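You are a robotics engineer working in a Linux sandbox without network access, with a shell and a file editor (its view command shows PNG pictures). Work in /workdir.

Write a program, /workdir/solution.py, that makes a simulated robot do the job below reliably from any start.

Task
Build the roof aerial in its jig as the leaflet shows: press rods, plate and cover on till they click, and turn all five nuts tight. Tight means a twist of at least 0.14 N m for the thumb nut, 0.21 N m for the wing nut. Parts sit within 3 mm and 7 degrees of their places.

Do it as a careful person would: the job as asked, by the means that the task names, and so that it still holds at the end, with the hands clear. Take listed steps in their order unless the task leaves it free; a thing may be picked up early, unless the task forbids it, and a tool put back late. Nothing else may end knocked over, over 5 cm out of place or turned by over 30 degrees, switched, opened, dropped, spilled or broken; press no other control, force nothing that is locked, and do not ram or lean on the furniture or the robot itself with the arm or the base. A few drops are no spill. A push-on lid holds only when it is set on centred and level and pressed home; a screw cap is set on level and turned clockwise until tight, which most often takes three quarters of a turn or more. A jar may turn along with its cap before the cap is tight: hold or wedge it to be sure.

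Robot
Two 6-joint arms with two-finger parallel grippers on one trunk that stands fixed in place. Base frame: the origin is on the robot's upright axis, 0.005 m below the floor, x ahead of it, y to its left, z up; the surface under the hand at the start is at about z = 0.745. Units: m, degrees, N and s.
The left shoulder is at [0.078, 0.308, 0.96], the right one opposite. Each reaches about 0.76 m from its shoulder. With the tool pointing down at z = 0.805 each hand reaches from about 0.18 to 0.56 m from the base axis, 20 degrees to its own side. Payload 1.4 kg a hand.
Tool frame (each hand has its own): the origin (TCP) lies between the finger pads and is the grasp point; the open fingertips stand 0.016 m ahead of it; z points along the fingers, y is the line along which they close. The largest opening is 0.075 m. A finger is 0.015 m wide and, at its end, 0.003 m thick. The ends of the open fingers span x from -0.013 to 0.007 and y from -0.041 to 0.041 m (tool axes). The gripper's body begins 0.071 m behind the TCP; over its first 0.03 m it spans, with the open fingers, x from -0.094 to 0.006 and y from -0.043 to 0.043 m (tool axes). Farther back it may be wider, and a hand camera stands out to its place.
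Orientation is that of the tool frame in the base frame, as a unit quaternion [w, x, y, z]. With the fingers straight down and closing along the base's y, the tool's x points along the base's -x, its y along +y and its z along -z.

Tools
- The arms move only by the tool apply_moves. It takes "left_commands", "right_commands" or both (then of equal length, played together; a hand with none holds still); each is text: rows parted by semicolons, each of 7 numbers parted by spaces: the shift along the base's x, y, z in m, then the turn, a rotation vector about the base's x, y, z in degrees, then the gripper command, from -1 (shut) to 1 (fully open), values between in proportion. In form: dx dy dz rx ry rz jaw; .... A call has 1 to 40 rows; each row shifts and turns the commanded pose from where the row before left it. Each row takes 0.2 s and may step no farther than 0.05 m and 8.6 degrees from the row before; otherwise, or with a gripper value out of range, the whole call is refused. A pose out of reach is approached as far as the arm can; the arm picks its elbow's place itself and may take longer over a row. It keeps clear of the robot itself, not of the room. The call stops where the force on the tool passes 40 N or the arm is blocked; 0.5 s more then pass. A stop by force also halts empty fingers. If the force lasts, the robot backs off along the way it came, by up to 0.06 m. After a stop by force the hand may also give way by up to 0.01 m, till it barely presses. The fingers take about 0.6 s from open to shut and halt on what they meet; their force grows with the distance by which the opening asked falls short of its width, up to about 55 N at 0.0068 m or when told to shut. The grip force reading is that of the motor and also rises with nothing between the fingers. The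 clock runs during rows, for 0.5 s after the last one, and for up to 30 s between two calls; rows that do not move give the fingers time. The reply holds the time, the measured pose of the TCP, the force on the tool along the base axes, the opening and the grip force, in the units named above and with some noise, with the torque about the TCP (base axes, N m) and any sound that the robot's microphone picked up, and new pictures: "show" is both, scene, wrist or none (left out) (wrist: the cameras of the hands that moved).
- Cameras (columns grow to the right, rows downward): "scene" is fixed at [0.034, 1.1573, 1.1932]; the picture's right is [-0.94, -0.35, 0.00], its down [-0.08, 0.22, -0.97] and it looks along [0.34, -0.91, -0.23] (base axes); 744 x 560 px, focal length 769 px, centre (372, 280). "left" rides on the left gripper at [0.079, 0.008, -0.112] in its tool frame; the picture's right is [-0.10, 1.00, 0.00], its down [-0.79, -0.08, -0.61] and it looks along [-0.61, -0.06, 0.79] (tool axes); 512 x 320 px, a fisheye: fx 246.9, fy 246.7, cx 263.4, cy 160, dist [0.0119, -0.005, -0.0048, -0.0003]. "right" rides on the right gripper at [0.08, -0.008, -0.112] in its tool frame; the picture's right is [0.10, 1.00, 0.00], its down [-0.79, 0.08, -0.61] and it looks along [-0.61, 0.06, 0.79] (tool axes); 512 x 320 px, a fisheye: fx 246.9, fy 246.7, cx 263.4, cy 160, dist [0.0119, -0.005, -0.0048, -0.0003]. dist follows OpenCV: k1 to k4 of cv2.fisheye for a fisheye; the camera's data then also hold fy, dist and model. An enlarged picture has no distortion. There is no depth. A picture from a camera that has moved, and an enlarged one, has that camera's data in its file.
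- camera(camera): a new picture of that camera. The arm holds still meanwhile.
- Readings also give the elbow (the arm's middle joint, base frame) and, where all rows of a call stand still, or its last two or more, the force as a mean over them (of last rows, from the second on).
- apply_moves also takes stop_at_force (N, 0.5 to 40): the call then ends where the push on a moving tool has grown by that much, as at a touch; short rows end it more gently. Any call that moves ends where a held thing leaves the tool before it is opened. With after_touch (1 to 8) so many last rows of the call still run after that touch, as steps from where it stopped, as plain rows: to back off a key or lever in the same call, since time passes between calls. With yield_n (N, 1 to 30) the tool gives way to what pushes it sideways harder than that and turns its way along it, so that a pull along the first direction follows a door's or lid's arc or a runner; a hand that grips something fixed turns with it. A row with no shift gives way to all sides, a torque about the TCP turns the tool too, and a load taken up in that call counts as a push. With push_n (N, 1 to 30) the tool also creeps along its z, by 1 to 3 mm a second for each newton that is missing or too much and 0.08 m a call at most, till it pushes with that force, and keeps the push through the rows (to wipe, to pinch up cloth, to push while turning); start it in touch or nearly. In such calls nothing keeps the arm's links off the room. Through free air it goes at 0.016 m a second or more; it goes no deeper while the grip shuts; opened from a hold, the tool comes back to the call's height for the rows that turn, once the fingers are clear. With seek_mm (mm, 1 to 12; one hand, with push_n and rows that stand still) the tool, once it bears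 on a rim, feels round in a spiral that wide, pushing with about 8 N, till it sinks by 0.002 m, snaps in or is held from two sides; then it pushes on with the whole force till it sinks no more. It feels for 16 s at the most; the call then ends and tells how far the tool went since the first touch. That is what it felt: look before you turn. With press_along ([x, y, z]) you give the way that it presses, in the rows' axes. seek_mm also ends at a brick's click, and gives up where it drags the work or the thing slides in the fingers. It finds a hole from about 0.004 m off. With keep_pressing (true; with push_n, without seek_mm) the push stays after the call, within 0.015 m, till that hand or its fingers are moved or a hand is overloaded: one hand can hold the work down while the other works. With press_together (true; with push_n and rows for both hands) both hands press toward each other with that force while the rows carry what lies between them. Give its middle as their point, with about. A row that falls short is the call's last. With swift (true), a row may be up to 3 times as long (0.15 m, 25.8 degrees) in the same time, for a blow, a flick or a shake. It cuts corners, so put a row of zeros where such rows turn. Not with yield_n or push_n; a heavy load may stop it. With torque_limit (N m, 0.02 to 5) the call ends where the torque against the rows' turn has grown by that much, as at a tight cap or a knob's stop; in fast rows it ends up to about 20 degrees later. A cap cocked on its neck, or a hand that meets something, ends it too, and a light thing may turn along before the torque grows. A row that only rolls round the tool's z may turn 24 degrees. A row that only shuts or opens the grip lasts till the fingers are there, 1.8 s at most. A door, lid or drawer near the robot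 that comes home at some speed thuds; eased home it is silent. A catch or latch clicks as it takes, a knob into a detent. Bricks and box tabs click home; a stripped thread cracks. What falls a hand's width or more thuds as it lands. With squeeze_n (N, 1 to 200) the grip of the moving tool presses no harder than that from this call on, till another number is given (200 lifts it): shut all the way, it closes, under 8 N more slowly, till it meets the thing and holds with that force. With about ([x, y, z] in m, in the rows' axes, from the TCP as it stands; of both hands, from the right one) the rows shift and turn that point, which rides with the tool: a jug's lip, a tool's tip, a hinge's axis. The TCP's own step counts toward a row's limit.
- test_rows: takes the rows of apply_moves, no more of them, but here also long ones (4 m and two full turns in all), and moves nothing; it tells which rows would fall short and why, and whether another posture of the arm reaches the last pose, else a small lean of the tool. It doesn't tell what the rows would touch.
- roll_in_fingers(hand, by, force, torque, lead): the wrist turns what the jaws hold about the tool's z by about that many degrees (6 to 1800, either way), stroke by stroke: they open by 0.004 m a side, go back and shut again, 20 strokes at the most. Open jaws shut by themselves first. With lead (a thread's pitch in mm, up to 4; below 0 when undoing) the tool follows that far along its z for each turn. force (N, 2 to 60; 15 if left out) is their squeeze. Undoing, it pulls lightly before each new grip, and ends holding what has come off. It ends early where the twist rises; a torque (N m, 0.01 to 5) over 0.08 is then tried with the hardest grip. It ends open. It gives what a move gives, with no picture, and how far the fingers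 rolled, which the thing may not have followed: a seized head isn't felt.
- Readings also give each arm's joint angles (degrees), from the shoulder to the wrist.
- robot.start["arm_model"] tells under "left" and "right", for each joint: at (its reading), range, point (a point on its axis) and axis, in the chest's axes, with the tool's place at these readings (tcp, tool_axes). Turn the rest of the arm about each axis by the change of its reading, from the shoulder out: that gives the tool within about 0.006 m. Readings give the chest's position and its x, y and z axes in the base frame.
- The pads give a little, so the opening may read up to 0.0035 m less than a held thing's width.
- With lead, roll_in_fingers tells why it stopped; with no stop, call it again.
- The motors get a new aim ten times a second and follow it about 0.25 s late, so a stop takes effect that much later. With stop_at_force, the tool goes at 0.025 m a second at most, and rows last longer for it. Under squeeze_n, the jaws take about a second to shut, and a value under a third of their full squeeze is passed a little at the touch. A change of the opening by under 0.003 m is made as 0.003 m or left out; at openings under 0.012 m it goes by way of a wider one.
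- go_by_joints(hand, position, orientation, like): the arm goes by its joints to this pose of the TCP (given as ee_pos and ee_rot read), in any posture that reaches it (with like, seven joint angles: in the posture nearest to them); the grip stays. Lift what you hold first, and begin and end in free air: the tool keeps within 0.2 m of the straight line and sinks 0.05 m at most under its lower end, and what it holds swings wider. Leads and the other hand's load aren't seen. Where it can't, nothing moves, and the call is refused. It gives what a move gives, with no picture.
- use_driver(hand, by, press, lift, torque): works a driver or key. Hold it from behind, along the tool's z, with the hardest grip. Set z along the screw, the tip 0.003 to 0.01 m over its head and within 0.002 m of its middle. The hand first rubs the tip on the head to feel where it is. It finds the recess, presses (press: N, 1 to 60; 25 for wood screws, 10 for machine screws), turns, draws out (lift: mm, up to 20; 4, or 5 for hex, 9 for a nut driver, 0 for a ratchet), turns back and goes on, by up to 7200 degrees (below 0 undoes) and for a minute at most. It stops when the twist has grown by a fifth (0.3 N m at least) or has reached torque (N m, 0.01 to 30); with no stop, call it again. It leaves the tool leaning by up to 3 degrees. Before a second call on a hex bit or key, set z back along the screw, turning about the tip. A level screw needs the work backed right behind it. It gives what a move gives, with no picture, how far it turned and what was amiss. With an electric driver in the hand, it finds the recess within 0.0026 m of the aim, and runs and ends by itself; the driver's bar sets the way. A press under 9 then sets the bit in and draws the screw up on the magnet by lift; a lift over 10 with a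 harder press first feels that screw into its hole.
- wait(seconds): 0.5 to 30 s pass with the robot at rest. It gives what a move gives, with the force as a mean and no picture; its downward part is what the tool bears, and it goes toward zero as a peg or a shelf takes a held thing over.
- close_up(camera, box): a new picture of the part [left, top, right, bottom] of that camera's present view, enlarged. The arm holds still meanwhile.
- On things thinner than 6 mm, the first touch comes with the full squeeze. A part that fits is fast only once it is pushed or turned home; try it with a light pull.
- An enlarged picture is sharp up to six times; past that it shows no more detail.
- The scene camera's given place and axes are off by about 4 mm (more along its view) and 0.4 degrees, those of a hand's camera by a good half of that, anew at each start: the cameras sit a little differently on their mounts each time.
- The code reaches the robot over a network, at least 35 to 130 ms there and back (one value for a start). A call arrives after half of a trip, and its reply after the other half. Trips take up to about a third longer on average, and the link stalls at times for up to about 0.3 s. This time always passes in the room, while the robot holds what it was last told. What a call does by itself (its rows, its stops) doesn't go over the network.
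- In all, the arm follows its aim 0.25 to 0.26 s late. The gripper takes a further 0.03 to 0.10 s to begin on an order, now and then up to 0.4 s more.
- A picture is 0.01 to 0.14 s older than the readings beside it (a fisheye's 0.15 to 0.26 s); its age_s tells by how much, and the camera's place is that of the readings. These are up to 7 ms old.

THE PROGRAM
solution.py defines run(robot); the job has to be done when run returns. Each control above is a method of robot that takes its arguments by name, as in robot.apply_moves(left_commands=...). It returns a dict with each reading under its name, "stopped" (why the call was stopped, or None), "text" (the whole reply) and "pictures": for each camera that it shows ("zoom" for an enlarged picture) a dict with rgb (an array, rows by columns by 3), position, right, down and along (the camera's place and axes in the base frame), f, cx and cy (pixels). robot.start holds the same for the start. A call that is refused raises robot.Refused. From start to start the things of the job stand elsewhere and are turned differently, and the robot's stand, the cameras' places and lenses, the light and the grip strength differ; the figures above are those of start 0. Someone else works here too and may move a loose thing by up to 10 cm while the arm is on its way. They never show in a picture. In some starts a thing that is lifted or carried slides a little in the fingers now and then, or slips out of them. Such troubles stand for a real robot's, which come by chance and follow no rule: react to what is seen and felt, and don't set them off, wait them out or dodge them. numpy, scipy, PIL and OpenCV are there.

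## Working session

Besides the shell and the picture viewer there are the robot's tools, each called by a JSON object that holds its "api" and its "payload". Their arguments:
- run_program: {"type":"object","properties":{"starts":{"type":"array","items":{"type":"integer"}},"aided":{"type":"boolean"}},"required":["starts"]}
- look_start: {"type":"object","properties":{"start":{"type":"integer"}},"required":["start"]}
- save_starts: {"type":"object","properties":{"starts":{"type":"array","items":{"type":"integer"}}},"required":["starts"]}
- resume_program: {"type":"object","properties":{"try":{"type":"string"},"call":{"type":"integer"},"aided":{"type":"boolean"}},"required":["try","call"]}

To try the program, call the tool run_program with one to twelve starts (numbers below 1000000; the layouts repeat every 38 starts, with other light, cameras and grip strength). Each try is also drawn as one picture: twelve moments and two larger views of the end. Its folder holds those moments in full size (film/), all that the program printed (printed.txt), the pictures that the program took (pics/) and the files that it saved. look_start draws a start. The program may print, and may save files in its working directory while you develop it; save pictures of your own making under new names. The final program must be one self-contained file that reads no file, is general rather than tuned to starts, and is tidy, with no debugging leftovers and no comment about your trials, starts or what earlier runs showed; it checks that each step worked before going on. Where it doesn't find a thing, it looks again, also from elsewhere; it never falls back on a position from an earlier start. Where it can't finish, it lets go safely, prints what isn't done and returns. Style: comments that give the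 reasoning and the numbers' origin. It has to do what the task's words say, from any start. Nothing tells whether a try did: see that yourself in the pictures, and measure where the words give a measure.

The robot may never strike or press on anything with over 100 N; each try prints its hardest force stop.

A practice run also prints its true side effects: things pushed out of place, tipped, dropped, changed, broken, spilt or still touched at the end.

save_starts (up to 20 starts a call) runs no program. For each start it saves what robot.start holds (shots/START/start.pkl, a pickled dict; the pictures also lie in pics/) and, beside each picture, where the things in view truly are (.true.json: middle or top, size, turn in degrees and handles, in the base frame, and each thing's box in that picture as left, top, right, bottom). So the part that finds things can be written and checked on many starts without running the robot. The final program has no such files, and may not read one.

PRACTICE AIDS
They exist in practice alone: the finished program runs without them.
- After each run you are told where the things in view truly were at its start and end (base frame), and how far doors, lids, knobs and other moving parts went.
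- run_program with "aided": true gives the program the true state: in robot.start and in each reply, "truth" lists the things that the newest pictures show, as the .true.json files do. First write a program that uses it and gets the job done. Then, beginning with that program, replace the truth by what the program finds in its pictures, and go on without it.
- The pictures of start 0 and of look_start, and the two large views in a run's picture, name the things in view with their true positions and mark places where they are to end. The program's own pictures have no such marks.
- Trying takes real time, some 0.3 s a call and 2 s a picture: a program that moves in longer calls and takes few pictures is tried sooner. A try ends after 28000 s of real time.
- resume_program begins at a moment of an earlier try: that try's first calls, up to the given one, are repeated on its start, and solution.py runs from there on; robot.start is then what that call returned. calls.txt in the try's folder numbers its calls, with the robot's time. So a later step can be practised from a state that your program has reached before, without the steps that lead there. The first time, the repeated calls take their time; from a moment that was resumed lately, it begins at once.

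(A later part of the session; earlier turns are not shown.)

```bash
cd /workdir/dev && wc -l src/* && cat src/50_arm.py
```

```text
    97 src/10_geom.py
   148 src/20_shape.py
   145 src/25_parts.py
   125 src/30_view.py
    92 src/40_belief.py
   343 src/50_arm.py
   175 src/55_kinds.py
   120 src/60_sight.py
   307 src/65_bench.py
    94 src/67_path.py
   253 src/70_plan.py
   384 src/75_survey.py
   133 src/80_handle.py
   136 src/85_build.py
   142 src/87_screw.py
   151 src/90_job.py
  2845 total
# ----------------------------------------------------------------------------
# The arms
# ----------------------------------------------------------------------------

# Each joint's place on the link before it and its axis, from robot.start["arm_model"].
LINKS = [((0, 0, 0), Z), ((20, 0, 0), Y), ((0, 0, 264), Y),
         ((-60, 0, 245), Y), ((0, 0, 74), -X), ((0, 0, 0), -Z)]
WRIST_TO_TCP = np.array([44, 0, 166.3])
# The joints' ranges less a little; the elbow is straight at 13.8 degrees.
LOWEST = np.array([-140, -85, 17, -87, -87, -117])
HIGHEST = np.array([140, 115, 160, 87, 87, 117])
# N m for each degree by which a joint is kept from its aim, from pressing on the mat.
STIFFNESS = np.array([80, 80, 80, 10, 10, 10]) * RAD
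# The play by which a link trails its motor, and the links' masses (link, kg, place);
# both from fitting the camera's true poses to the readings.
BACKLASH = np.array([0.155, 0.02, 0.02, 0.02, 0.05, 0.05])
MASSES = [(1, 1.3, (0, 0, 130)), (2, 0.9, (-50, 0, 120)), (3, 0.45, (0, 0, 55)),
          (4, 0.36, (0, 0, 0)), (5, 0.7, (0, 0, 70))]
# By how much friction keeps an unloaded joint from its aim, from the readings at rest.
DEAD_BAND = np.array([0.39, 0.42, 0.35, 0.5, 0.58, 0.6])
# A joint's miss that isn't worth a move, as each move comes with noise of its own.
NEAR_ENOUGH = np.array([0.04, 0.04, 0.04, 0.1, 0.12, 0.2])
# What that fit leaves unexplained at the tool.
SLACK = about(0.5, 0.1)

WIDEST = 75
EMPTY = 1  # a narrower gap holds nothing: a nut's wing, the thinnest thing here, reads 2
FINGERTIP = 16


def finger_piece(*sections):
    return Solid([(x, y, z) for z, back, thick in sections for x in (back, 6.5) for y in (0, thick)])


# The finger on the tool's +y side when shut: a blade that grows to a wide root.
FINGER = Shape([finger_piece((16, -5, 2.4), (0, -18, 5), (-12, -29, 7)),
                finger_piece((-12, -29, 7), (-42, -61, 16.5), (-55, -75, 20.5), (-68, -75, 20.5)),
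                finger_piece((-42, -61, 16.5), (-53, -94.5, 20), (-68, -94.5, 20))], spacing=8)
# The gripper's body, the wrist, the camera's stalk and the camera.
PALM = Shape([box((-94.5, 6.5), 43, (-88, -63)), tube((-44, 0, -88), (-44, 0, -195), 31),
              box((-20, 80), 13, (-129, -115)), box((71, 105), 22, (-139, -105))], spacing=8)


def links(q):
    """The poses of the six links and of the tool, from the shoulder."""
    poses = [np.eye(4)]
    for (place, axis), a in zip(LINKS, q):
        poses.append(poses[-1] @ shift(*place) @ turn(axis * a))
    return poses[1:] + [poses[-1] @ shift(*WRIST_TO_TCP)]


def jacobian(q):
    """The tool's nudge, in its own axes, for one degree of each joint."""
    *poses, tool = links(q)
    return np.array([carry(inv(tool) @ T)[:, 3:] @ axis for T, (_, axis) in zip(poses, LINKS)]).T


def gravity(q):
    """The torque (N m) that the arm's weight puts on each joint."""
    poses = np.array(links(q)[:6])
    axes = np.einsum("nij,nj->ni", poses[:, :3, :3], [axis for _, axis in LINKS])
    torque = np.zeros(6)
    for k, kg, place in MASSES:
        lever = (at(poses[k], place) - poses[:, :3, 3]) / 1000
        torque[:k + 1] += 9.8 * kg * (lever[:, 0] * axes[:, 1] - lever[:, 1] * axes[:, 0])[:k + 1]
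    return torque


def joint_angles(T):
    """The angles for one or many tool poses; out of reach, the elbow comes out straight."""
    R = T[..., :3, :3]
    wrist = T[..., :3, 3] - R @ WRIST_TO_TCP
    q0 = np.arctan2(wrist[..., 1], wrist[..., 0])
    c, s = np.cos(q0)[..., None], np.sin(q0)[..., None]
    out, side = c * R[..., 0, :] + s * R[..., 1, :], c * R[..., 1, :] - s * R[..., 0, :]
    q4 = np.arcsin(side[..., 2].clip(-1, 1))
    q5 = np.arctan2(-side[..., 0], side[..., 1])
    pitch = (np.arctan2(out[..., 2], R[..., 2, 2]) + 1) % (2 * np.pi) - 1
    r = np.hypot(wrist[..., 0], wrist[..., 1]) - 20 - 74 * np.sin(pitch)
    z = wrist[..., 2] - 74 * np.cos(pitch)
    upper, fore = 264, np.hypot(245, 60)
    bend = np.arccos(((r * r + z * z - upper ** 2 - fore ** 2) / (2 * upper * fore)).clip(-1, 1))
    q1 = np.arctan2(r, z) - np.arctan2(fore * np.sin(bend), upper + fore * np.cos(bend))
    q2 = bend + np.arctan2(60, 245)
    return np.stack([q0, q1, q2, pitch - q1 - q2, q4, q5], -1) / RAD


HOME = np.array([0, 15, 90, 75, 0, 0])
STRETCHED = 70  # with the elbow straighter than this, the readings get worse
HOME_SLOPES = links(HOME)[-1][:3, :3] @ jacobian(HOME)[:3]


def offsets(q):
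    """The tool's shift (mm) that comes with a degree's error in each joint's zero.

    Camera measurements show that the tool's place reads true in the home posture whatever
    the zeros are, and that this offset's outward part fades as the elbow straightens.
    """
    heading, tilt = q[..., 0] * RAD, (q[..., 1] + (q[..., 2] - 13.8) / 2) * RAD
    out = np.stack([np.sin(tilt) * np.cos(heading), np.sin(tilt) * np.sin(heading), np.cos(tilt)], -1)
    faded = 0.019 * (STRETCHED - q[..., 2:3]).clip(0) * out
    return faded[..., None] * (out @ HOME_SLOPES)[..., None, :] - HOME_SLOPES


def rotation_of(columns):
    u, _, vt = np.linalg.svd(np.array(columns).T)
    T = np.eye(4)
    T[:3, :3] = u @ vt
    return T


def eased(count):
    """Fractions of a way, closer together at both ends so that the soft arm doesn't swing."""
    steps = np.minimum(np.minimum(np.arange(count) + 1, count - np.arange(count) - 0.3), 2)
    return np.cumsum(steps) / steps.sum()


class Arm:
    """One arm: where its tool truly is, and moves to true poses in the world."""

    def __init__(self, robot, side, belief, jig, heard):
        self.robot, self.side, self.jig, self.heard = robot, side, jig, heard
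        self.sign = s = 1 if side == "left" else -1
        self.shoulder = shift(60, 300 * s, 960)
        # The camera's given pose on the tool, to more digits than the data sheet has.
        place = (80.44, 8.36, -111.5) if s > 0 else (78.65, -8.27, -112.97)
        self.given_mount = shift(*place) @ rotation_of(
            [(-0.0975 * s, 0.9952, 0), (-0.7871, -0.0771 * s, -0.612), (-0.6091, -0.0597 * s, 0.7909)])
        # The readings are off by how the arm is bolted on, by each joint's zero and
        # by how far its gears give under load (degrees for each N m).
        self.root = Unknown(belief, self.shoulder, about(3.5, 0.6))
        self.zero = Unknown(belief, np.zeros(6), [0.5, 0.5, 0.5, 3, 3, 3])
        self.give = Unknown(belief, np.array([0, 0.06, 0.06, 0.6, 1.4, 0]), [0, 0.03, 0.03, 0.3, 0.4, 0])
        self.mount = Unknown(belief, self.given_mount, about(2, 0.3))
        self.slack = Unknown(belief, np.eye(4), SLACK)
        self.aside = np.array([35 * s, 0, 88, 80, 0, 0])  # a posture out of the other arm's way
        self.mat = TEAL
        self.held = self.grip = None
        self.opening = WIDEST
        self.play = np.zeros(6)  # how far each link trails its motor
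        self.trim = np.zeros(6)  # what has been learnt of each joint's droop
        self.motors = None
        self.read(robot.start)
        self.goal = self.q
        self.aim = self.shoulder @ links(self.q)[-1]
        self.adrift = False

    def read(self, reply):
        w, x, y, z = reply[self.side + "_ee_rot"]
        T = shift(*np.multiply(reply[self.side + "_ee_pos"], 1000))
        T[:3, :3] = Rotation.from_quat([x, y, z, w]).as_matrix()
        self.motors = joint_angles(inv(self.shoulder) @ T)
        self.gap = reply[self.side + "_finger_gap"] * 1000
        self.reply = reply

    @property
    def q(self):
        return self.motors - self.play

    def sag(self, q):
        return self.zero.value + self.give.value * gravity(q)

    def stand(self):
        return inv(self.jig.value) @ self.root.value

    def reach(self, q):
        """The tool's true pose from the shoulder at these readings."""
        return shift(*offsets(q) @ self.zero.value) @ links(q + self.sag(q))[-1]

    def tool(self):
        q, T = self.q, self.reach(self.q)
        J = jacobian(q + self.sag(q)) @ (self.zero.J + gravity(q)[:, None] * self.give.J)
        J[:3] += T[:3, :3].T @ offsets(q) @ self.zero.J
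        return self.jig.estimate().inverse() @ self.root.estimate() @ Estimate(T, J) @ self.slack.estimate()

    def camera(self):
        return self.tool() @ self.mount.estimate()

    def pose(self, q=None):
        return self.stand() @ self.reach(self.q if q is None else q) @ self.slack.value

    def rough_angles(self, T, sag=None, rounds=2):
        """The readings for one or many tool poses, to a degree or so."""
        T, sag = inv(self.stand()) @ T, self.zero.value if sag is None else sag
        place, q = T[..., :3, 3].copy(), HOME
        for _ in range(rounds):
            T[..., :3, 3] = place - offsets(q) @ self.zero.value
            q = joint_angles(T) - sag
        return q

    def angles(self, T):
        return self.rough_angles(T @ inv(self.slack.value), self.sag(self.rough_angles(T)), 5)

    def send(self, aims, **options):
        """Plays one row for each set of joint angles; tells whether all of them ran."""
        rows, jaw = [], min(2 * self.opening / WIDEST - 1, 1)
        for q in aims:
            T = self.aim if q is None else self.shoulder @ links(q.clip(LOWEST, HIGHEST))[-1]
            size = max(norm((T - self.aim)[:3, 3]) / 49, norm(rotvec(T @ inv(self.aim))) / 8.5)
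            for left in range(int(size / (3 if options.get("swift") else 1)) + 1, 0, -1):
                # The robot takes a row to 0.1 mm and 0.01 degrees; the aim follows what it takes.
                step = ((T - self.aim)[:3, 3] / left).round(1)
                spin = (rotvec(T @ inv(self.aim)) / left).round(2)
                self.aim = shift(*step) @ turn_about(self.aim[:3, 3], spin) @ self.aim
                rows.append(" ".join(f"{v:.4f}" for v in [*step / 1000, *spin, jaw]))
        for first in range(0, len(rows), 40):
            commands = {self.side + "_commands": ";".join(rows[first:first + 40])}
            if not self.take(self.robot.apply_moves(**commands, **options)):
                return False
        return True

    def listen(self, reply):
        self.heard += re.findall(r"\w+", " ".join(re.findall(r"heard:(.*)", reply["text"])))
        return reply

    def take(self, reply):
        before = links(self.q)[-1]
        self.read(reply)
        moved = as_six(inv(before) @ links(self.q)[-1])
        self.slack.fade(0.98 * np.exp(-norm(moved[:3]) / 150 - norm(moved[3:]) / 40),
                        SLACK * (1 + max(STRETCHED - self.q[2], 0) / 18))
        self.listen(reply)
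        short = bool(reply["stopped"]) or "out of reach" in reply["text"]
        if short:
            # The commanded pose is now known only roughly.
            self.goal, self.aim, self.adrift = self.q, self.shoulder @ links(self.q)[-1], True
        if self.held and self.gap < EMPTY:
            raise Mishap("it has slipped from the fingers")
        return not short

    def follow(self, goals, load=None, touching=False, urge=0, **options):
        """Goes through joint angles, aiming ahead by what friction holds back.

        load is a force and torque (N, N m, tool axes) for each goal, to bear on whatever is touched.
        urge is how much farther still to aim each joint that goes that way.
        """
        aims, q, play = [], self.q, self.play
        turning_point, heading = q, np.zeros(6)
        for k, goal in enumerate(goals):
            # A joint that is near enough gets an aim in the middle of its dead band, and so rests.
            way = np.sign(goal - q) * (abs(goal - q) > NEAR_ENOUGH)
            turning_point = np.where(way * heading < 0, q, turning_point)
            q, play, heading = np.where(way, [goal, BACKLASH * way, way], [q, play, heading])
            band = DEAD_BAND + 0.065 * abs(gravity(goal)) + (urge * way).clip(0)
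            aims.append(q + play + band * way + self.trim)
            if load is not None:
                aims[-1] += (load[k] / about(1000 * RAD, 1)) @ jacobian(goal) * (1 / STIFFNESS + self.give.value)
        self.goal = goals[-1]
        first = self.q  #dev
        done = self.send(aims, **options)
        # A link stays where it last turned round till its motor has taken up the play.
        self.play = (self.motors - turning_point).clip(-BACKLASH, BACKLASH)
        DEV.log.append(dict(side=self.side, n=len(goals), first=first, goal=self.goal, q=self.q, trim=self.trim.copy(), touch=touching or load is not None, swift=options.get('swift'), call=DEV.calls))  #dev
        if done and not touching and load is None and not options:
            self.trim = (self.trim + 0.06 * (q + play - self.motors).clip(-0.6, 0.6)).clip(-0.5, 0.5)
        return done

    def glide(self, *poses, pace=12, **options):
        """Goes in straight lines through poses, by about pace mm a row."""
        goals, start = [], self.pose()
        for T in poses:
            way = as_six(inv(start) @ T)
            count = max(norm(way[:3]) / pace, norm(way[3:]) / 7)
            goals += [self.angles(start @ nudge(way * t)) for t in eased(int(count * 1.3) + 1)]
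            start = T
        # The last row is doubled, so that the arm is at rest for the next picture.
        return self.follow(goals + goals[-1:], **options)

    def bear_down(self, poses, forces, point, **options):
        """Goes through poses, a row each, pressing down with so many newtons at a point of the tool."""
        pushes = [-force * T[2, :3] for T, force in zip(poses, forces)]
        load = [np.r_[push, np.cross(point / 1000, push)] for push in pushes]
        return self.follow([self.angles(T) for T in poses], load, **options)

    def swing(self, *stops, speed=1):
        """Goes quickly through free air, by way of joint angles."""
        goals, start = [], self.q
        for stop in stops:
            way = jacobian((start + stop) / 2) @ (stop - start)
            count = max(norm(way[:3]) / 42, norm(way[3:]) / 18, abs(stop - start)[:5].max() / 8)
            goals += [start + (stop - start) * t for t in eased(int(count / speed + 2.2))]
            start = stop
        return self.follow(goals, swift=True)

    def settle(self, T, sideways, upright, points=(Z * FINGERTIP,), tries=6, **options):
        """Closes in on a pose till these points of the tool miss it by no more than so many mm."""
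        urge = 0
        for _ in range(tries):
            miss = at(self.pose(), points) - at(T, points)
            if norm(miss[:, :2], axis=1).max() < sideways and abs(miss[:, 2].mean()) < upright:
                break
            # A joint that friction has stopped short wouldn't stir for the same aim again.
            short = (self.goal - self.q).clip(-0.35, 0.35)
            urge = urge * (urge * short > 0) + 0.6 * short
            self.glide(T, urge=urge, **options)
        DEV.say("   settle", _, (at(self.pose(), points) - at(T, points)).ravel())  #dev

    def is_caught(self):
        """Whether the tool is twice as far from its goal as it ever stays in free air."""
        return norm((self.pose() - self.pose(self.goal))[:3, 3]) > 14

    def regain(self):
        """Sets the commanded pose outright after a call that was cut short; in free air only."""
        if self.adrift:
            x, y, z, w = Rotation.from_matrix(self.aim[:3, :3]).as_quat()
            try:
                self.adrift = not self.take(self.robot.go_by_joints(
                    hand=self.side, position=list(self.aim[:3, 3] / 1000), orientation=[w, x, y, z],
                    like=self.reply[self.side + "_joint angles"]))
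            except self.robot.Refused:
                pass

    def jaws(self, opening):
        self.opening = float(np.clip(opening, 0, WIDEST))
        self.send([None])

    def grips(self, grip):
        """Whether the shut fingers are as far apart as they should be for a grip."""
        return EMPTY < self.gap < grip.width + 3 and (grip.squirms or self.gap > grip.width - 6)

    def snap(self, frame=None):
        """A picture from the hand camera, enlarged to a frame if one is given."""
        if frame is None:
            reply = self.robot.camera(camera=self.side)
        else:
            reply = self.robot.close_up(camera=self.side, box=[int(v) for v in frame])
        data = self.listen(reply)["pictures"][self.side if frame is None else "zoom"]
        # The camera's data hold the tool's reading to one more digit than a move's reply.
        given = shift(*np.multiply(data["position"], 1000)) @ rotation_of(
            [data["right"], data["down"], data["along"]])
        self.motors = joint_angles(inv(self.shoulder) @ given @ inv(self.given_mount))
        return Picture(data)

    def hides(self, points, margin=2.5):
        """Which points, in the camera's axes, lie behind the gripper."""
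        points, eye = at(self.mount.value, points), self.mount.value[:3, 3]
        hidden = PALM.hides(points, eye, margin, 1)
        for s in SIDES:
            mirror, apart = np.array([1, s, 1]), Y * self.gap / 2
            hidden |= FINGER.hides(points * mirror - apart, eye * mirror - apart, margin)
        return hidden
```

```bash
cd /workdir/dev && cat src/85_build.py src/90_job.py src/80_handle.py
```

```text
# ----------------------------------------------------------------------------
# Fitting the parts
# ----------------------------------------------------------------------------

# Where to aim after a part has caught on its stud's top: the same again, then round about.
RETRIES = [0 * X] * 3 + [level(a) * (0.8 + a / 1500) for a in range(0, 1200, 137)]


class Builder(Handler):
    def sight_seat(self, arm, thing, seat):
        """Measures the aerial and the part in the same picture, so that the arm's errors drop out."""
        points = np.r_[at(thing.pose(), thing.shape.corners), [seat[:3, 3] + Y * 55 * s for s in SIDES]]
        picture = self.close_up(arm, points)
        near = [t for t in self.parts if t.fitted and t is not thing and abs(t.middle() - seat[:3, 3])[1] < 60]
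        landmarks = [self.jig] + sorted(near, key=lambda t: abs(t.shape.radius - 50))[:2]
        self.unseen = 0 if any([self.measure(arm, picture, t) for t in landmarks]) else self.unseen + 1
        if self.unseen > 8:
            raise GiveUp("the aerial isn't in its jig any more")
        return self.measure(arm, picture, thing)

    def insert(self, thing, seat, step):
        """Brings the held part over its seat, and down as far as it goes by itself."""
        arm, entry = thing.holder, step.entry
        # A nut slides down to where the thread begins.
        lowest = entry - 5 if step.finish == "screw" else 1

        def tool(offset):
            return shift(*offset) @ seat @ inv(thing.place.value)

        def sight():
            if not (arm.grips(arm.grip) and (self.sight_seat(arm, thing, seat) or self.measure_hold(thing))):
                raise Mishap("it has shifted in the fingers")
            q = arm.angles(tool(Z * entry))
            if (q < LOWEST).any() or (q > HIGHEST).any() or angle((thing.place.value @ arm.grip.T)[:3, 2], Z) > 15:
                raise Mishap("held like this, it can't be set on straight")

        def height():
            return (thing.pose() - seat)[2, 3]

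        def sink(offset, heights):
            # Once the part is past its entry, it is only friction that stops the arm short.
            for way in (heights, [heights[-1] - 1.5]):
                arm.bear_down([tool(offset + Z * h) for h in [*way, way[-1]]],
                              [0] * len(way) + [1.5], thing.place.value[:3, 3])
                DEV.rel("sink %.0f" % way[-1], thing, seat)  #dev
                if not heights[-1] + 2.8 < height() < entry - 1:
                    break
            return height() < heights[-1] + 2.8

        self.travel(arm, tool(Z * max(entry + 16, 32)))
        sight()
        for attempt, offset in enumerate(RETRIES):
            arm.glide(tool(offset + Z * (entry + 4)))
            sight()
            DEV.rel("seen", thing, seat)  #dev
            arm.settle(tool(offset + Z * (entry + 2.5)), 0.45, 1.3, [thing.place.value[:3, 3]], tries=5)
            if norm((thing.pose() - seat)[:2, 3]) > 6:
                raise Mishap("something keeps it from its seat")
            # Short rows, as the joints break loose one after another and a long one would swerve.
            if sink(offset, entry + np.array([1.7, 0.9, 0.1, -0.8, -2, -3.5, -5])):
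                if entry - 5 <= lowest or sink(offset, np.linspace(entry - 5, lowest, int(entry / 4) + 1)[1:]):
                    return
                # Stopped again this far down, it is held up by the fingertips, and will drop the rest.
                if attempt and height() < min(entry - 8, 7):
                    return
            elif thing.kind.is_round and height() > entry + 2:
                # A picture tells a small part's distance least well; the height at which it caught tells more.
                ray = thing.place.value[:3, 3] - arm.mount.value[:3, 3]
                farther = min(height() - entry - 1, 3) / -(arm.pose()[2, :3] @ ray)
                thing.place.value = shift(*ray * np.clip(farther, 0, 0.035)) @ thing.place.value
            arm.glide(shift(0, 0, max(entry + 7 - height(), 7)) @ arm.pose(), touching=True)
            if attempt > 1 and self.clearance(tool(Z * (lowest + 3)), arm.gap, self.cloud()) < 0:
                raise Mishap("held like this, the fingers are in its way")
        raise Mishap("it doesn't go on")

    def misfit(self, thing, seat):
        """How far a part is beside and above its seat, and how far turned; round ones may only tilt."""
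        P = thing.pose()
        off = thing.middle() - at(seat, thing.shape.middle)
        turned = angle(P[:3, 2], Z) if thing.kind.is_round else norm(rotvec(inv(thing.kind.nearest(seat, P)) @ P))
        return np.array([norm(off[:2]), abs(off[2]), turned])

    def confirm(self, arm, thing, seat):
        """Measures a part on the aerial, from elsewhere if it doesn't show from here."""
        thing.place.loosen(thing.level_spread([0.7, 0.7, 3, 2, 2, 2]))
        if not self.sight_seat(arm, thing, seat):
            views = (self.aim_camera(thing.middle(), far, [a], thing) for far in (220, 300) for a in self.arms)
            if not any(a and self.sight_seat(a, thing, seat) for a in views):
                self.lose(thing, "it isn't on the aerial")
        DEV.rel("end", thing, seat)  #dev

    def withdraw(self, arm, thing, seat):
        """Takes the hand off a part on the aerial, and measures how that sits."""
        if thing.holder:
            self.let_go(thing)
        self.lift(arm)
        self.confirm(arm, thing, seat)

    def latched(self):
        return [sound for sound in self.heard if sound in ("snap", "click", "pop")][-1:] in (["snap"], ["click"])

    def press(self, thing):
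        """Presses on the middle of a part with the shut fingers, harder and harder till it clicks."""
        top = at(thing.pose(), Z * thing.shape.boxes[0, 1, 2])
        cloud, options = self.cloud(), []
        cloud = cloud[(cloud[:, 2] > top[2] + 3) | (norm(cloud - top, axis=1) > 25)]
        # The hand leans a little, so that it is known which corner of the fingertips bears.
        for arm, yaw, lean in itertools.product(self.arms, range(0, 360, 15), (-30, -18, -8, 8, 18, 30)):
            corner = np.array([6.5 if lean < 0 else -5, 0, FINGERTIP])
            T = shift(*top) @ turn(Z * yaw) @ turn(Y * (180 + lean)) @ shift(*-corner)
            options.append((self.reach_cost(arm, T) + self.reach_cost(arm, shift(0, 0, 30) @ T)
                            + (lean / 40) ** 2, arm, T, corner))
        for cost, arm, T, corner in sorted(options, key=lambda option: option[0]):
            if np.isfinite(cost) and min(self.clearance(T, 0, cloud), self.elbow_room(arm, T, cloud)) > 3:
                break
        else:
            raise GiveUp("no finger reaches the " + thing.kind.name)
        arm.opening = 0
        self.travel(arm, shift(0, 0, 16) @ T)
        self.sight_seat(arm, thing, thing.pose())
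        arm.glide(shift(0, 0, 5) @ T)
        arm.settle(shift(0, 0, 5) @ T, 1.2, 3, [corner], tries=3)
        arm.glide(T, touching=True)
        arm.bear_down([shift(0, 0, -2) @ T] * 2, [2, 4], corner)
        T = arm.pose()
        # Push fits take up to about 25 N; a call stops by itself at 40 N.
        for force in range(10, 38, 3):
            if not arm.bear_down([T], [force], corner) or self.latched():
                break
        DEV.say("   pressed", force, self.heard, at(arm.pose(), corner) - top, arm.reply[arm.side + "_wrist_force"])  #dev
        if not arm.adrift:
            arm.bear_down([T] * 3, [force * 0.6, force * 0.3, 0], corner)
        arm.glide(shift(0, 0, 10) @ T, touching=True)
        return arm


# ----------------------------------------------------------------------------
# The job
# ----------------------------------------------------------------------------

class Job(Screwer):
    def loose(self, step):
        return [t for t in self.parts if t.kind.name == step.kind and t.known and not t.fitted]

    def seats(self, step):
        """The poses in which the hand may let go of a step's part."""
        kind = self.kinds[step.kind]
        seat = shift(0, 0, step.entry - 3 if step.finish == "screw" else 2) @ step.seat
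        return [seat @ turn(Z * a) for a in range(0, 360, 15 if kind.is_round else 360 // kind.order)]

    def clear_away(self, thing, coming, step):
        """Moves a part aside now if, after the coming steps, it would be harder to get at."""
        for _ in range(3):
            planner = Planner(self, thing, self.seats(step), coming)
            later, _ = planner.next_move()
            # What lies under the aerial is also hard to see.
            above = planner.cloud[planner.cloud[:, 2] > BOOM_TOP + 2]
            later += 1.5 * (norm((above - thing.middle())[:, :2], axis=1).min() < 20)
            now, move = planner.next_move(early=True) if later > 3 else (np.inf, None)
            if not now < later - 0.3:
                break
            self.pick(thing, move)
            self.set_down(thing, move.target)

    def make_room(self, steps):
        """Sees to the loose parts near the first of these steps, before its part roofs them over."""
        roof = KDTree(at(steps[0].seat, self.kinds[steps[0].kind].shape.cloud)[:, :2])
        for k, step in {step.kind: (k, step) for k, step in enumerate(steps) if step.kind != steps[0].kind}.values():
            for thing in self.loose(step):
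                if not thing.handy and roof.query(thing.middle()[:2])[0] < 130:
                    self.clear_away(thing, steps[:k], step)
                    thing.handy = True

    def fetch(self, step):
        """Gets a part for the step into a grip that can seat it; returns it and its seat."""
        things, seats = self.loose(step), self.seats(step)
        # One that lies askew on the seat is in the way of any other.
        things = [t for t in things if (self.misfit(t, step.seat)[:2] < 20).all()] or things
        for attempt in range(8):
            plans = [(Planner(self, thing, seats).next_move(), thing) for thing in things]
            (_, move), thing = min(plans, key=lambda plan: plan[0][0])
            if not move and attempt % 2:
                self.push_out(thing)
                continue
            if not move:
                # Before it is pushed about, it is made sure how it lies.
                self.find_again(self.view_afresh(thing), thing)
                continue
            self.pick(thing, move)
            if move.final:
                return thing, step.seat @ turn(Z * bearing((inv(step.seat) @ move.target)[:3, 0]))
            self.set_down(thing, move.target)
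            things = [thing]
        raise Mishap("it doesn't come to lie handily")

    def is_on(self, thing, step):
        """Whether a part has got past the top of its stud or the boom."""
        most = [3, step.entry - 2 if step.finish == "screw" else 4.5, 8]
        return thing.threaded or (self.misfit(thing, step.seat) < most).all()

    def do_step(self, step):
        # What two presses don't get home has caught on something, and is set on anew.
        thing = next((t for t in self.loose(step) if self.is_on(t, step) and (t.presses < 2 or self.latched())), None)
        if not thing:
            thing, seat = self.fetch(step)
            thing.presses = 0
            self.heard.clear()
            self.insert(thing, seat, step)
            self.withdraw(thing.holder, thing, seat)
            if not self.is_on(thing, step) and not self.latched():
                raise Mishap("it sits askew")
        if step.finish == "press" and not self.latched():
            thing.presses += 1
            self.withdraw(self.press(thing), thing, step.seat)
            if not self.latched():
                raise Mishap("it hasn't clicked")
        if step.finish == "screw":
            self.screw(thing, step.seat)
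        thing.fitted, thing.highest = True, step.seat[2, 3] + 1
        self.heard.clear()
        DEV.say("DONE", step.kind, self.misfit(thing, step.seat))  #dev

    def empty_hands(self):
        """Puts down what a hand still holds, or notes where it fell."""
        for arm in self.arms:
            thing = arm.held
            if thing and arm.gap < EMPTY:
                self.lose(thing, "it has fallen")
            if thing:
                self.set_down(thing, Planner(self, thing).nearest_spot())

    def take_step(self, steps):
        """Does the first of these steps, starting over after each mishap."""
        step, self.tried, self.eyes = steps[0], [], []
        for _ in range(20):
            try:
                self.empty_hands()
                if not self.surveyed:
                    self.search()
                    self.surveyed = True
                if self.lost:
                    self.search(self.lost.kind, self.lost)
                    self.lost = None
                if not self.loose(step):
                    self.search(self.kinds[step.kind])
                if not self.loose(step):
                    raise GiveUp(f"the {step.kind} isn't to be found")
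                self.make_room(steps)
                return self.do_step(step)
            # A picture with next to nothing in it can leave the sums without an answer.
            except (Mishap, ValueError) as mishap:
                print(f"At the {step.kind}: {mishap}.")
                DEV.say("MISHAP", mishap, "" if isinstance(mishap, Mishap) else __import__("traceback").format_exc())  #dev
        raise GiveUp(f"the {step.kind} went wrong again and again")

    def lower_here(self, arm):
        """The last resort for a part that can't be carried off: it is lowered onto what is beneath."""
        if arm.held:
            points, cloud = at(arm.held.pose(), arm.held.shape.cloud), self.cloud()
            beneath = cloud[KDTree(points[:, :2]).query(cloud[:, :2])[0] < 10, 2].max(initial=0)
            arm.glide(shift(0, 0, min(beneath + 3 - points[:, 2].min(), 0)) @ arm.pose(), touching=True)
            self.let_go(arm.held)
            self.lift(arm)

    def leave(self):
        """Puts down what the hands hold, and takes them clear."""
        for action in [self.empty_hands] * 2 + [functools.partial(act, arm) for act in (self.lower_here, self.park)
                                                for arm in self.arms]:
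            try:
                action()
            except (GiveUp, Mishap, self.robot.Refused) as why:
                print(f"On leaving: {why}.")


def run(robot):
    job, steps = Job(robot), list(STEPS)
    try:
        job.find_jig()
        while steps:
            job.take_step(steps)
            steps.pop(0)
        print("The aerial is built.")
    except (GiveUp, Mishap, robot.Refused) as why:
        print(f"Stopping: {why}. Not done:", ", ".join(step.kind for step in steps))
    job.leave()

# ----------------------------------------------------------------------------
# Taking parts up and letting them go
# ----------------------------------------------------------------------------

class Handler(Surveyor):
    def lose(self, thing, why):
        if thing.holder:
            self.let_go(thing)
        thing.known, self.lost = False, thing
        raise Mishap(why)

    def find_again(self, arm, thing):
        if not self.spot_again(arm, thing):
            self.lose(thing, "it has moved")

    def see_how_it_lies(self, arm, thing):
        """Measures a part that the hand has just left, from elsewhere if it doesn't show from here."""
        if not self.spot_again(arm, thing):
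            self.find_again(self.view_afresh(thing), thing)

    def pick(self, thing, move):
        arm, grip = move.arm, move.grip
        planner = Planner(self, thing)
        back = shift(0, 0, -STANDOFF)
        P = thing.pose()
        opening, _ = planner.opening(arm, P, grip)
        self.tried += [P @ grip.T] + [move.target @ grip.T] * int(move.final)
        # If the aerial hides the part from over the grip, it is measured against the jig from elsewhere.
        hidden = (self.screened(arm, P @ grip.T @ back, thing.middle(), thing) > 0.3 and thing.kind.is_round
                  and self.aim_camera(thing.middle(), 210, [arm], thing))
        for _ in range(3):
            before = P @ grip.T
            if hidden:
                self.sight_jig(arm, thing.middle(), 80)
            else:
                arm.opening = opening
                self.travel(arm, before @ back)
            self.find_again(arm, thing)
            P = thing.kind.nearest(thing.pose(), P)
            thing.place.reset(thing.place.estimate() @ (inv(thing.pose()) @ P), about(0, 0))
            change = as_six(inv(before) @ P @ grip.T)
            if (norm(change[3:]) > 20 or norm(change[:3]) > 25
                    or self.clearance(P @ grip.T, opening, planner.cloud, -99) < -1.5):
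                raise Mishap("it lies otherwise than it seemed")
            if hidden or norm(change[:2]) < 6:
                break
        if hidden:
            arm.opening = opening
            self.travel(arm, P @ grip.T @ back)
            self.sight_jig(arm, thing.middle(), 80)
            P = thing.pose()
        # A picture tells a part's distance least well, so after a miss the fingers go deeper.
        T = P @ grip.T
        T = shift(0, 0, -np.clip(at(T, hand_points(round(opening)))[:, 2].min(), 0, 1.5 * min(thing.misses, 3))) @ T
        arm.glide(T @ shift(0, 0, -14))
        arm.settle(T @ shift(0, 0, -14), (arm.opening - grip.width) / 2 - 1.5, 3)
        arm.glide(T, pace=7)
        arm.settle(T, 1.3, 1.0, tries=3)
        arm.jaws(0)
        DEV.say("   gap", arm.gap, grip.width, arm.reply[arm.side + "_grasp_force"])  #dev
        thing.misses = thing.misses + 1 if arm.gap < EMPTY else 0
        if not arm.grips(grip):
            arm.jaws(grip.width + 10)
            arm.glide(T @ back)
            thing.place.loosen(thing.level_spread(STRAY))
            raise Mishap("the fingers missed it")
        # Closing, the fingers draw the part to their middle and square it up.
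        hold = inv(arm.pose()) @ P
        hold[1, 3] -= at(hold @ grip.T, Z * 10)[1]
        thing.holder, arm.held, arm.grip = arm, thing, grip
        if thing.kind.propped:
            self.rests = np.r_[self.rests, at(P, thing.shape.cloud[::5])]
        thing.place.reset(hold, covariance([1, 0.5, 1, 1.5, 2, 1.5], inv(hold) @ shift(0, 0, 10)))
        self.lift(arm)
        self.measure_hold(thing)

    def lift(self, arm):
        """Draws the hand and what it holds away from all else."""
        T = arm.pose(arm.goal)
        way = self.way_out(T, arm.gap if arm.held else arm.opening, self.cloud(), arm.held)
        if not way:
            self.let_go(arm.held, 3)
            self.lift(arm)
            raise Mishap("held like this, it can't be drawn out")
        first, last = way
        DEV.say("   lift", first, last)  #dev
        if norm(first) > 4:
            # In one go, the soft arm would cut the corner.
            arm.glide(shift(*first) @ T)
        arm.glide(shift(*first) @ T, shift(*last) @ T)

    def push_out(self, thing):
        """Pushes a part that no grip reaches into the open, with the shut fingers."""
        arm, T, way = Planner(self, thing).next_push()
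        DEV.say("push", arm.side, as_six(T), way)  #dev
        arm.opening = 0
        self.travel(arm, T @ shift(0, 0, -15))
        self.sight_jig(arm, thing.middle(), 80)
        arm.glide(T, pace=7, touching=True)
        arm.glide(shift(*way) @ T, pace=5, touching=True)
        thing.place.reset(shift(*way - 4 * unit(way)) @ thing.pose(), 4 * thing.level_spread(STRAY))
        self.lift(arm)
        self.see_how_it_lies(arm, thing)

    def let_go(self, thing, side=5):
        arm = thing.holder
        thing.place.reset(arm.tool() @ thing.place.estimate(), about(0.5, 1))
        thing.holder = arm.held = None
        arm.jaws(arm.gap + 1.5 + 2 * side)

    def set_down(self, thing, target):
        """Puts the held part on the mat; if it leans a little, it rocks upright."""
        arm, kind = thing.holder, thing.kind

        def tool(height):
            return shift(0, 0, height) @ target @ inv(thing.place.value)

        self.travel(arm, tool(25))
        sure = self.measure_hold(thing)
        arm.glide(tool(6))
        if sure:
            arm.glide(tool(0), touching=True)
            arm.settle(tool(0), 4, 0.8, tries=2)
        DEV.rel("down", thing, target)  #dev
        self.let_go(thing)
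        lean = angle(Z, target[2, :3])
        rocked = turn(unit(np.cross(Z, target[2, :3])) * lean * (lean < 80))
        thing.place.reset(kind.grounded(target @ rocked), about(0, 0))
        thing.place.loosen(thing.level_spread(STRAY))
        arm.glide(arm.pose(arm.goal) @ shift(0, 0, -12), shift(0, 0, 12) @ arm.pose(arm.goal) @ shift(0, 0, -STANDOFF))
        self.see_how_it_lies(arm, thing)
```

```bash
cd /workdir/dev && cat src/25_parts.py | sed -n 1,145p; cat t80.py t81.py; cat s.sh w.sh
```

```text
# ----------------------------------------------------------------------------
# The kit. Sizes are measured from close pictures of the parts. A part's origin
# is the middle of its underside. The world's axes are the jig's: x across the
# boom and away from the robot, y along it to the left, z up from the mat.
# ----------------------------------------------------------------------------

SIDES = (-1, 1)
BOOM_TOP = 46
ROD_HOLES = [279.6 - 38 * k for k in range(7)]
PLATE_HOLE = -4.1
SHORT_STUD = -142.1
LONG_STUDS = (-194.1, -262.1)
MAT = np.array([175, 468])  # the mat reaches at least this far from the jig's middle
TEAL = np.array([0.48, 0.04])  # its chroma in white light
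OFF_MAT = 0.25  # half the way from that to grey

# The leaflet's steps. seat is the part's place, entry how far above that it first
# meets a stud, a rail or the boom, and finish what makes it fast.
Step = namedtuple("Step", "kind seat entry finish")


def step(kind, x, y, height, yaw, entry, finish=None):
    # Parts that are on measure 0.35 mm nearer than the middle of the jig's outline.
    return Step(kind, shift(x - 0.35, y, BOOM_TOP + height) @ turn(Z * yaw), entry, finish)


STEPS = [
    *(step(size + " rod", 0, y, -12, 90, 12, "press")
      for size, y in zip(["short"] * 2 + ["medium"] * 3 + ["long"] * 2, ROD_HOLES)),
    step("plate", 0, PLATE_HOLE, -12, 90, 12, "press"),
    step("dipole", 0, PLATE_HOLE - 23.5, 5, -90, 17),
    step("balun", 0, PLATE_HOLE, 8, 90, 14),
    *(step("thumb nut", x, PLATE_HOLE, 11, 0, 11, "screw") for x in (21, -21)),
    step("cover", 0, PLATE_HOLE, 5, 90, 5.4, "press"),
    step("reflector", 0, SHORT_STUD + 22.2, -11.5, -90, 19),
    step("washer", 0, SHORT_STUD, 4, 0, 15),
    step("wing nut", 0, SHORT_STUD, 8, 0, 11, "screw"),
    step("saddle", 0, np.mean(LONG_STUDS), 0, 90, 28),
    step("strap", 0, np.mean(LONG_STUDS), 14, 90, 14),
    *(step("wing nut", 0, y, 17, 0, 11, "screw") for y in LONG_STUDS),
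]


def over_mat(points, margin=0):
    return (abs(points[..., :2] - [86, 5]) < np.array([264, 477]) + margin).all(-1)


def stud(x, y, bottom, top, radius):
    return [tube((x, y, bottom), (x, y, top - 1), radius, weight=0.5),
            tube((x, y, top - 1), (x, y, top), radius, radius - 0.8, weight=0.7)]


def jig_shape():
    top = BOOM_TOP
    solids = [box(9, (-277.7, 288.6), (top - 1, top)), box(9, (-277.7, 288.6), (28, top - 1), weight=0.15),
              box(9, (-57.2, -43.2), (top, top + 5), bevel=0.5),
              *stud(0, SHORT_STUD, top, top + 19, 3)]
    for y in LONG_STUDS:
        solids += stud(0, y, top, top + 28, 3)
    for cap in ((-281.7, -277.7), (288.6, 292.6)):
        solids.append(box(9, cap, (28, top + 0.3), bevel=0.5))
    # The boom has half a millimetre of play in the wooden stops and cradles.
    for stop in ((-293, -282), (293.3, 304.3)):
        solids.append(box(16, stop, (0, 40), bevel=0.3, weight=0.3))
    for y in (222.4, -142.2):
        solids.append(box(9.5, (y - 7, y + 7), (0, 28), weight=0.3))
        solids += [box((9.5 * s, 24 * s), (y - 7, y + 7), (0, 42), bevel=0.3, weight=0.3) for s in SIDES]
    return Shape(solids, [hole((0, y, top), 3) for y in ROD_HOLES + [PLATE_HOLE]], spacing=2)


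def rod_shape(half):
    solids = [box(8, 13.8, (12, 26), bevel=1), tube((0, 0, 6), (0, 0, 12), 2.5, weight=0.3),
              tube((0, 8 - half, 19.5), (0, half - 8, 19.5), 4, weight=0.15)]
    for s in SIDES:
        solids += [box(8, (9.3 * s, 13.8 * s), (0, 12), bevel=0.5),
                   tube((0, (half - 7.7) * s, 19.5), (0, half * s, 19.5), 4.2, bevel=0.5)]
    return Shape(solids)


def plate_shape():
    solids = [box(25, 46, (12, 17), bevel=0.7)]
    for s in SIDES:
        solids += [box((18.8 * s, 21.2 * s), 42, (17, 22.4), bevel=0.7, weight=0.4),
                   box(20, (9.3 * s, 13.8 * s), (0, 12), weight=0),
                   *stud(0, 21 * s, 17, 34, 2.5)]
    return Shape(solids)


def dipole_shape():
    solids = [tube((23, -103, 6.5), (23, 103, 6.5), 3.5, weight=0.2)]
    for s in SIDES:
        bend = [(23.2 * np.cos(a), (103 + 23.2 * np.sin(a)) * s, 6.5) for a in np.linspace(0, np.pi, 7)]
        path = bend + [(-23.5, 38 * s, 6.5)]
        solids += [tube(a, b, 3.5, weight=0.2) for a, b in zip(path, path[1:])]
        solids.append(box((-31.7, -15.3), (12 * s, 40 * s), (0, 3)))
    return Shape(solids, [hole((-23.5, 21 * s, 3), 3) for s in SIDES])


def balun_shape():
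    return Shape([box(12, 31, (0, 3)), box(8, 5.7, (3, 14), bevel=2, weight=0.3)],
                 [hole((0, 21 * s, 3), 3) for s in SIDES])


def thumb_nut_shape():
    return Shape([tube((0, 0, 7), (0, 0, 16), 11.2, bevel=0.7), tube((0, 0, 0), (0, 0, 7), 7.4)],
                 [hole((0, 0, 16), 2.5)], spacing=1)


def cover_shape():
    return Shape([box(25, 46, (0, 30), bevel=0.7)])


def reflector_shape():
    solids = [box((-34.3, 35.8), 13.9, (11.5, 15.3)), box((-28.3, -16.3), 8.5, (15.3, 111.5), bevel=0.7)]
    solids += [box((-34.3, -4.1), (9.3 * s, 13.9 * s), (0, 11.5), weight=0.3) for s in SIDES]
    solids += [tube((-22.4, -135, z), (-22.4, 135, z), 2.5, weight=0.3) for z in (36.4, 70.5, 104.6)]
    return Shape(solids, [hole((22.2, 0, 15.3), 3.6)])


def washer_shape():
    return Shape([tube((0, 0, 0), (0, 0, 4), 11.6)], [hole((0, 0, 4), 3.3)], spacing=1)


def wing_nut_shape():
    wing = [(5, 0.7), (16.3, 9.3), (16.3, 19), (11, 19), (5, 8.3)]
    solids = [Solid([(x * s, y, z) for x, z in wing for y in (-1.5, 1.5)]) for s in SIDES]
    return Shape(solids + [tube((0, 0, 0), (0, 0, 9.3), 6.7)],
                 [hole((0, 0, 9.3), 3.1, weight=1), hole((0, 0, 0), 3.1, axis=-Z, weight=1)], spacing=1)


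def mirrored_profile(points):
    return [Solid([(x * s, y, z) for x, z in points for y in (-12, 12)]) for s in SIDES]


def saddle_shape():
    return Shape(mirrored_profile([(0, 0), (0, 3.5), (14, 13.7), (46, 13.7), (46, 0)]),
                 [hole((34 * s, 0, 13.7), 3.5) for s in SIDES])


def strap_shape():
    return Shape(mirrored_profile([(0, 14.5), (0, 17.5), (15.2, 3), (15.2, 0)])
                 + mirrored_profile([(15.2, 0), (15.2, 3), (46, 3), (46, 0)]),
                 [hole((34 * s, 0, 3), 3.5) for s in SIDES])


import glob,re,sys,collections
for f in sorted(sum((glob.glob('/workdir/runs/%s*/out.txt'%r) for r in sys.argv[2:]),[])):
    seq=[]; n=0
    def flush():
        global seq
        if len(seq)>1 and sys.argv[1] in k[1]: print(f.split('/')[3][9:],k[0],'n%d'%n,'h',h,st,' '.join(seq[:9]))
        seq=[]
    for l in open(f):
        m=re.search(r'STEP (\d+) (.*)',l)
        if m: flush(); k=(int(m[1]),m[2].strip()); n=0
        m=re.search(r'stroke (\w)\w* (\S+) (\S+) (\S+) (\S+)',l)
        if m: flush(); st='w%.0f/%.0f'%(float(m[4]),float(m[5])); n+=1; g=None
        m=re.search(r' nut \[(.*?)\]',l)
        if m: h=m[1].split()[2]
        m=re.search(r'twist (\S+) (\S+) .* Mz (\S+) (\S+)',l)
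        if m:
            gap=float(m[4]); seq.append('%.0f:%.0f'%(float(m[2]),100*float(m[3]))+('(g%.0f)'%gap if g is None or abs(gap-g)>0.9 else '')); g=gap if '(' in seq[-1] else g
    flush()
import glob,re,sys,collections
import numpy as np
D=collections.defaultdict(list)
for f in sorted(sum((glob.glob('/workdir/runs/%s*/out.txt'%r) for r in sys.argv[1:]),[])):
    for l in open(f):
        m=re.search(r'STEP (\d+) (.*)',l)
        if m: k=int(m[1])
        m=re.search(r'stroke (\w)\w* (\S+) (\S+) (\S+) (\S+)',l)
        if m: st=(round(float(m[4])),round(float(m[5]))); yaw=float(m[2]); ln=int(m[3])
        m=re.search(r'   nut \[(.*?)\]',l)
        if m: v=[float(x) for x in m[1].split()]; h=v[2]; ask=(yaw-v[5]+90)%180-90
        m=re.search(r'    down \[([^\]]*)\] \[',l)
        if m: e=[max(h,0)+float(m[1].split()[2]),ask,ln,'']; D[k==15,st].append(e)
        if 'passed its limit' in l: e[3]='!'
for k,v in sorted(D.items()):
    if k[1][0]!=22: print(k,len(v),'len %.0f'%np.mean([e[2] for e in v]),' '.join('%.1f%s'%(e[0],e[3]) for e in sorted(v)[:14]) if k[1][0]==13 else np.percentile([e[1] for e in v],[5,50,95]).round())
#!/bin/bash
# s.sh RUN...: summary
for r in "$@"; do for d in /workdir/runs/$r*; do f=$d/out.txt; echo "== $(basename $d) done $(grep -c DONE $f) sinks $(grep -c ' seen ' $f) picks $(grep -c '   gap ' $f) unknown $(grep -c 'part .* False' $f) tight-swings $(grep 'swing' $f | grep -vc ' 22$')"
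grep "MISHAP\|!!\|FINISHED\|Error\|GiveUp\|Refused" $f | grep -v "heard: snap'\]\|torque grew" | sed 's/  */ /g' | cut -c1-170; grep DONE $f | tr -d '[]' | awk '$(NF-2)>1.6 || $(NF)>2' ; done; done
#!/bin/bash
# w.sh RUN FROM TO [exclude]: log between calls
awk -v a=$2 -v b=$3 '{n=substr($1,2)+0} /^\[/ && n>=a && n<=b' /workdir/runs/$1/out.txt | grep -v "${4:-zzzz}" | sed 's/ M \[[^]]*\]//; s/  */ /g; s/ [0-9]*s w[0-9]*\]/]/' | cut -c1-190
```

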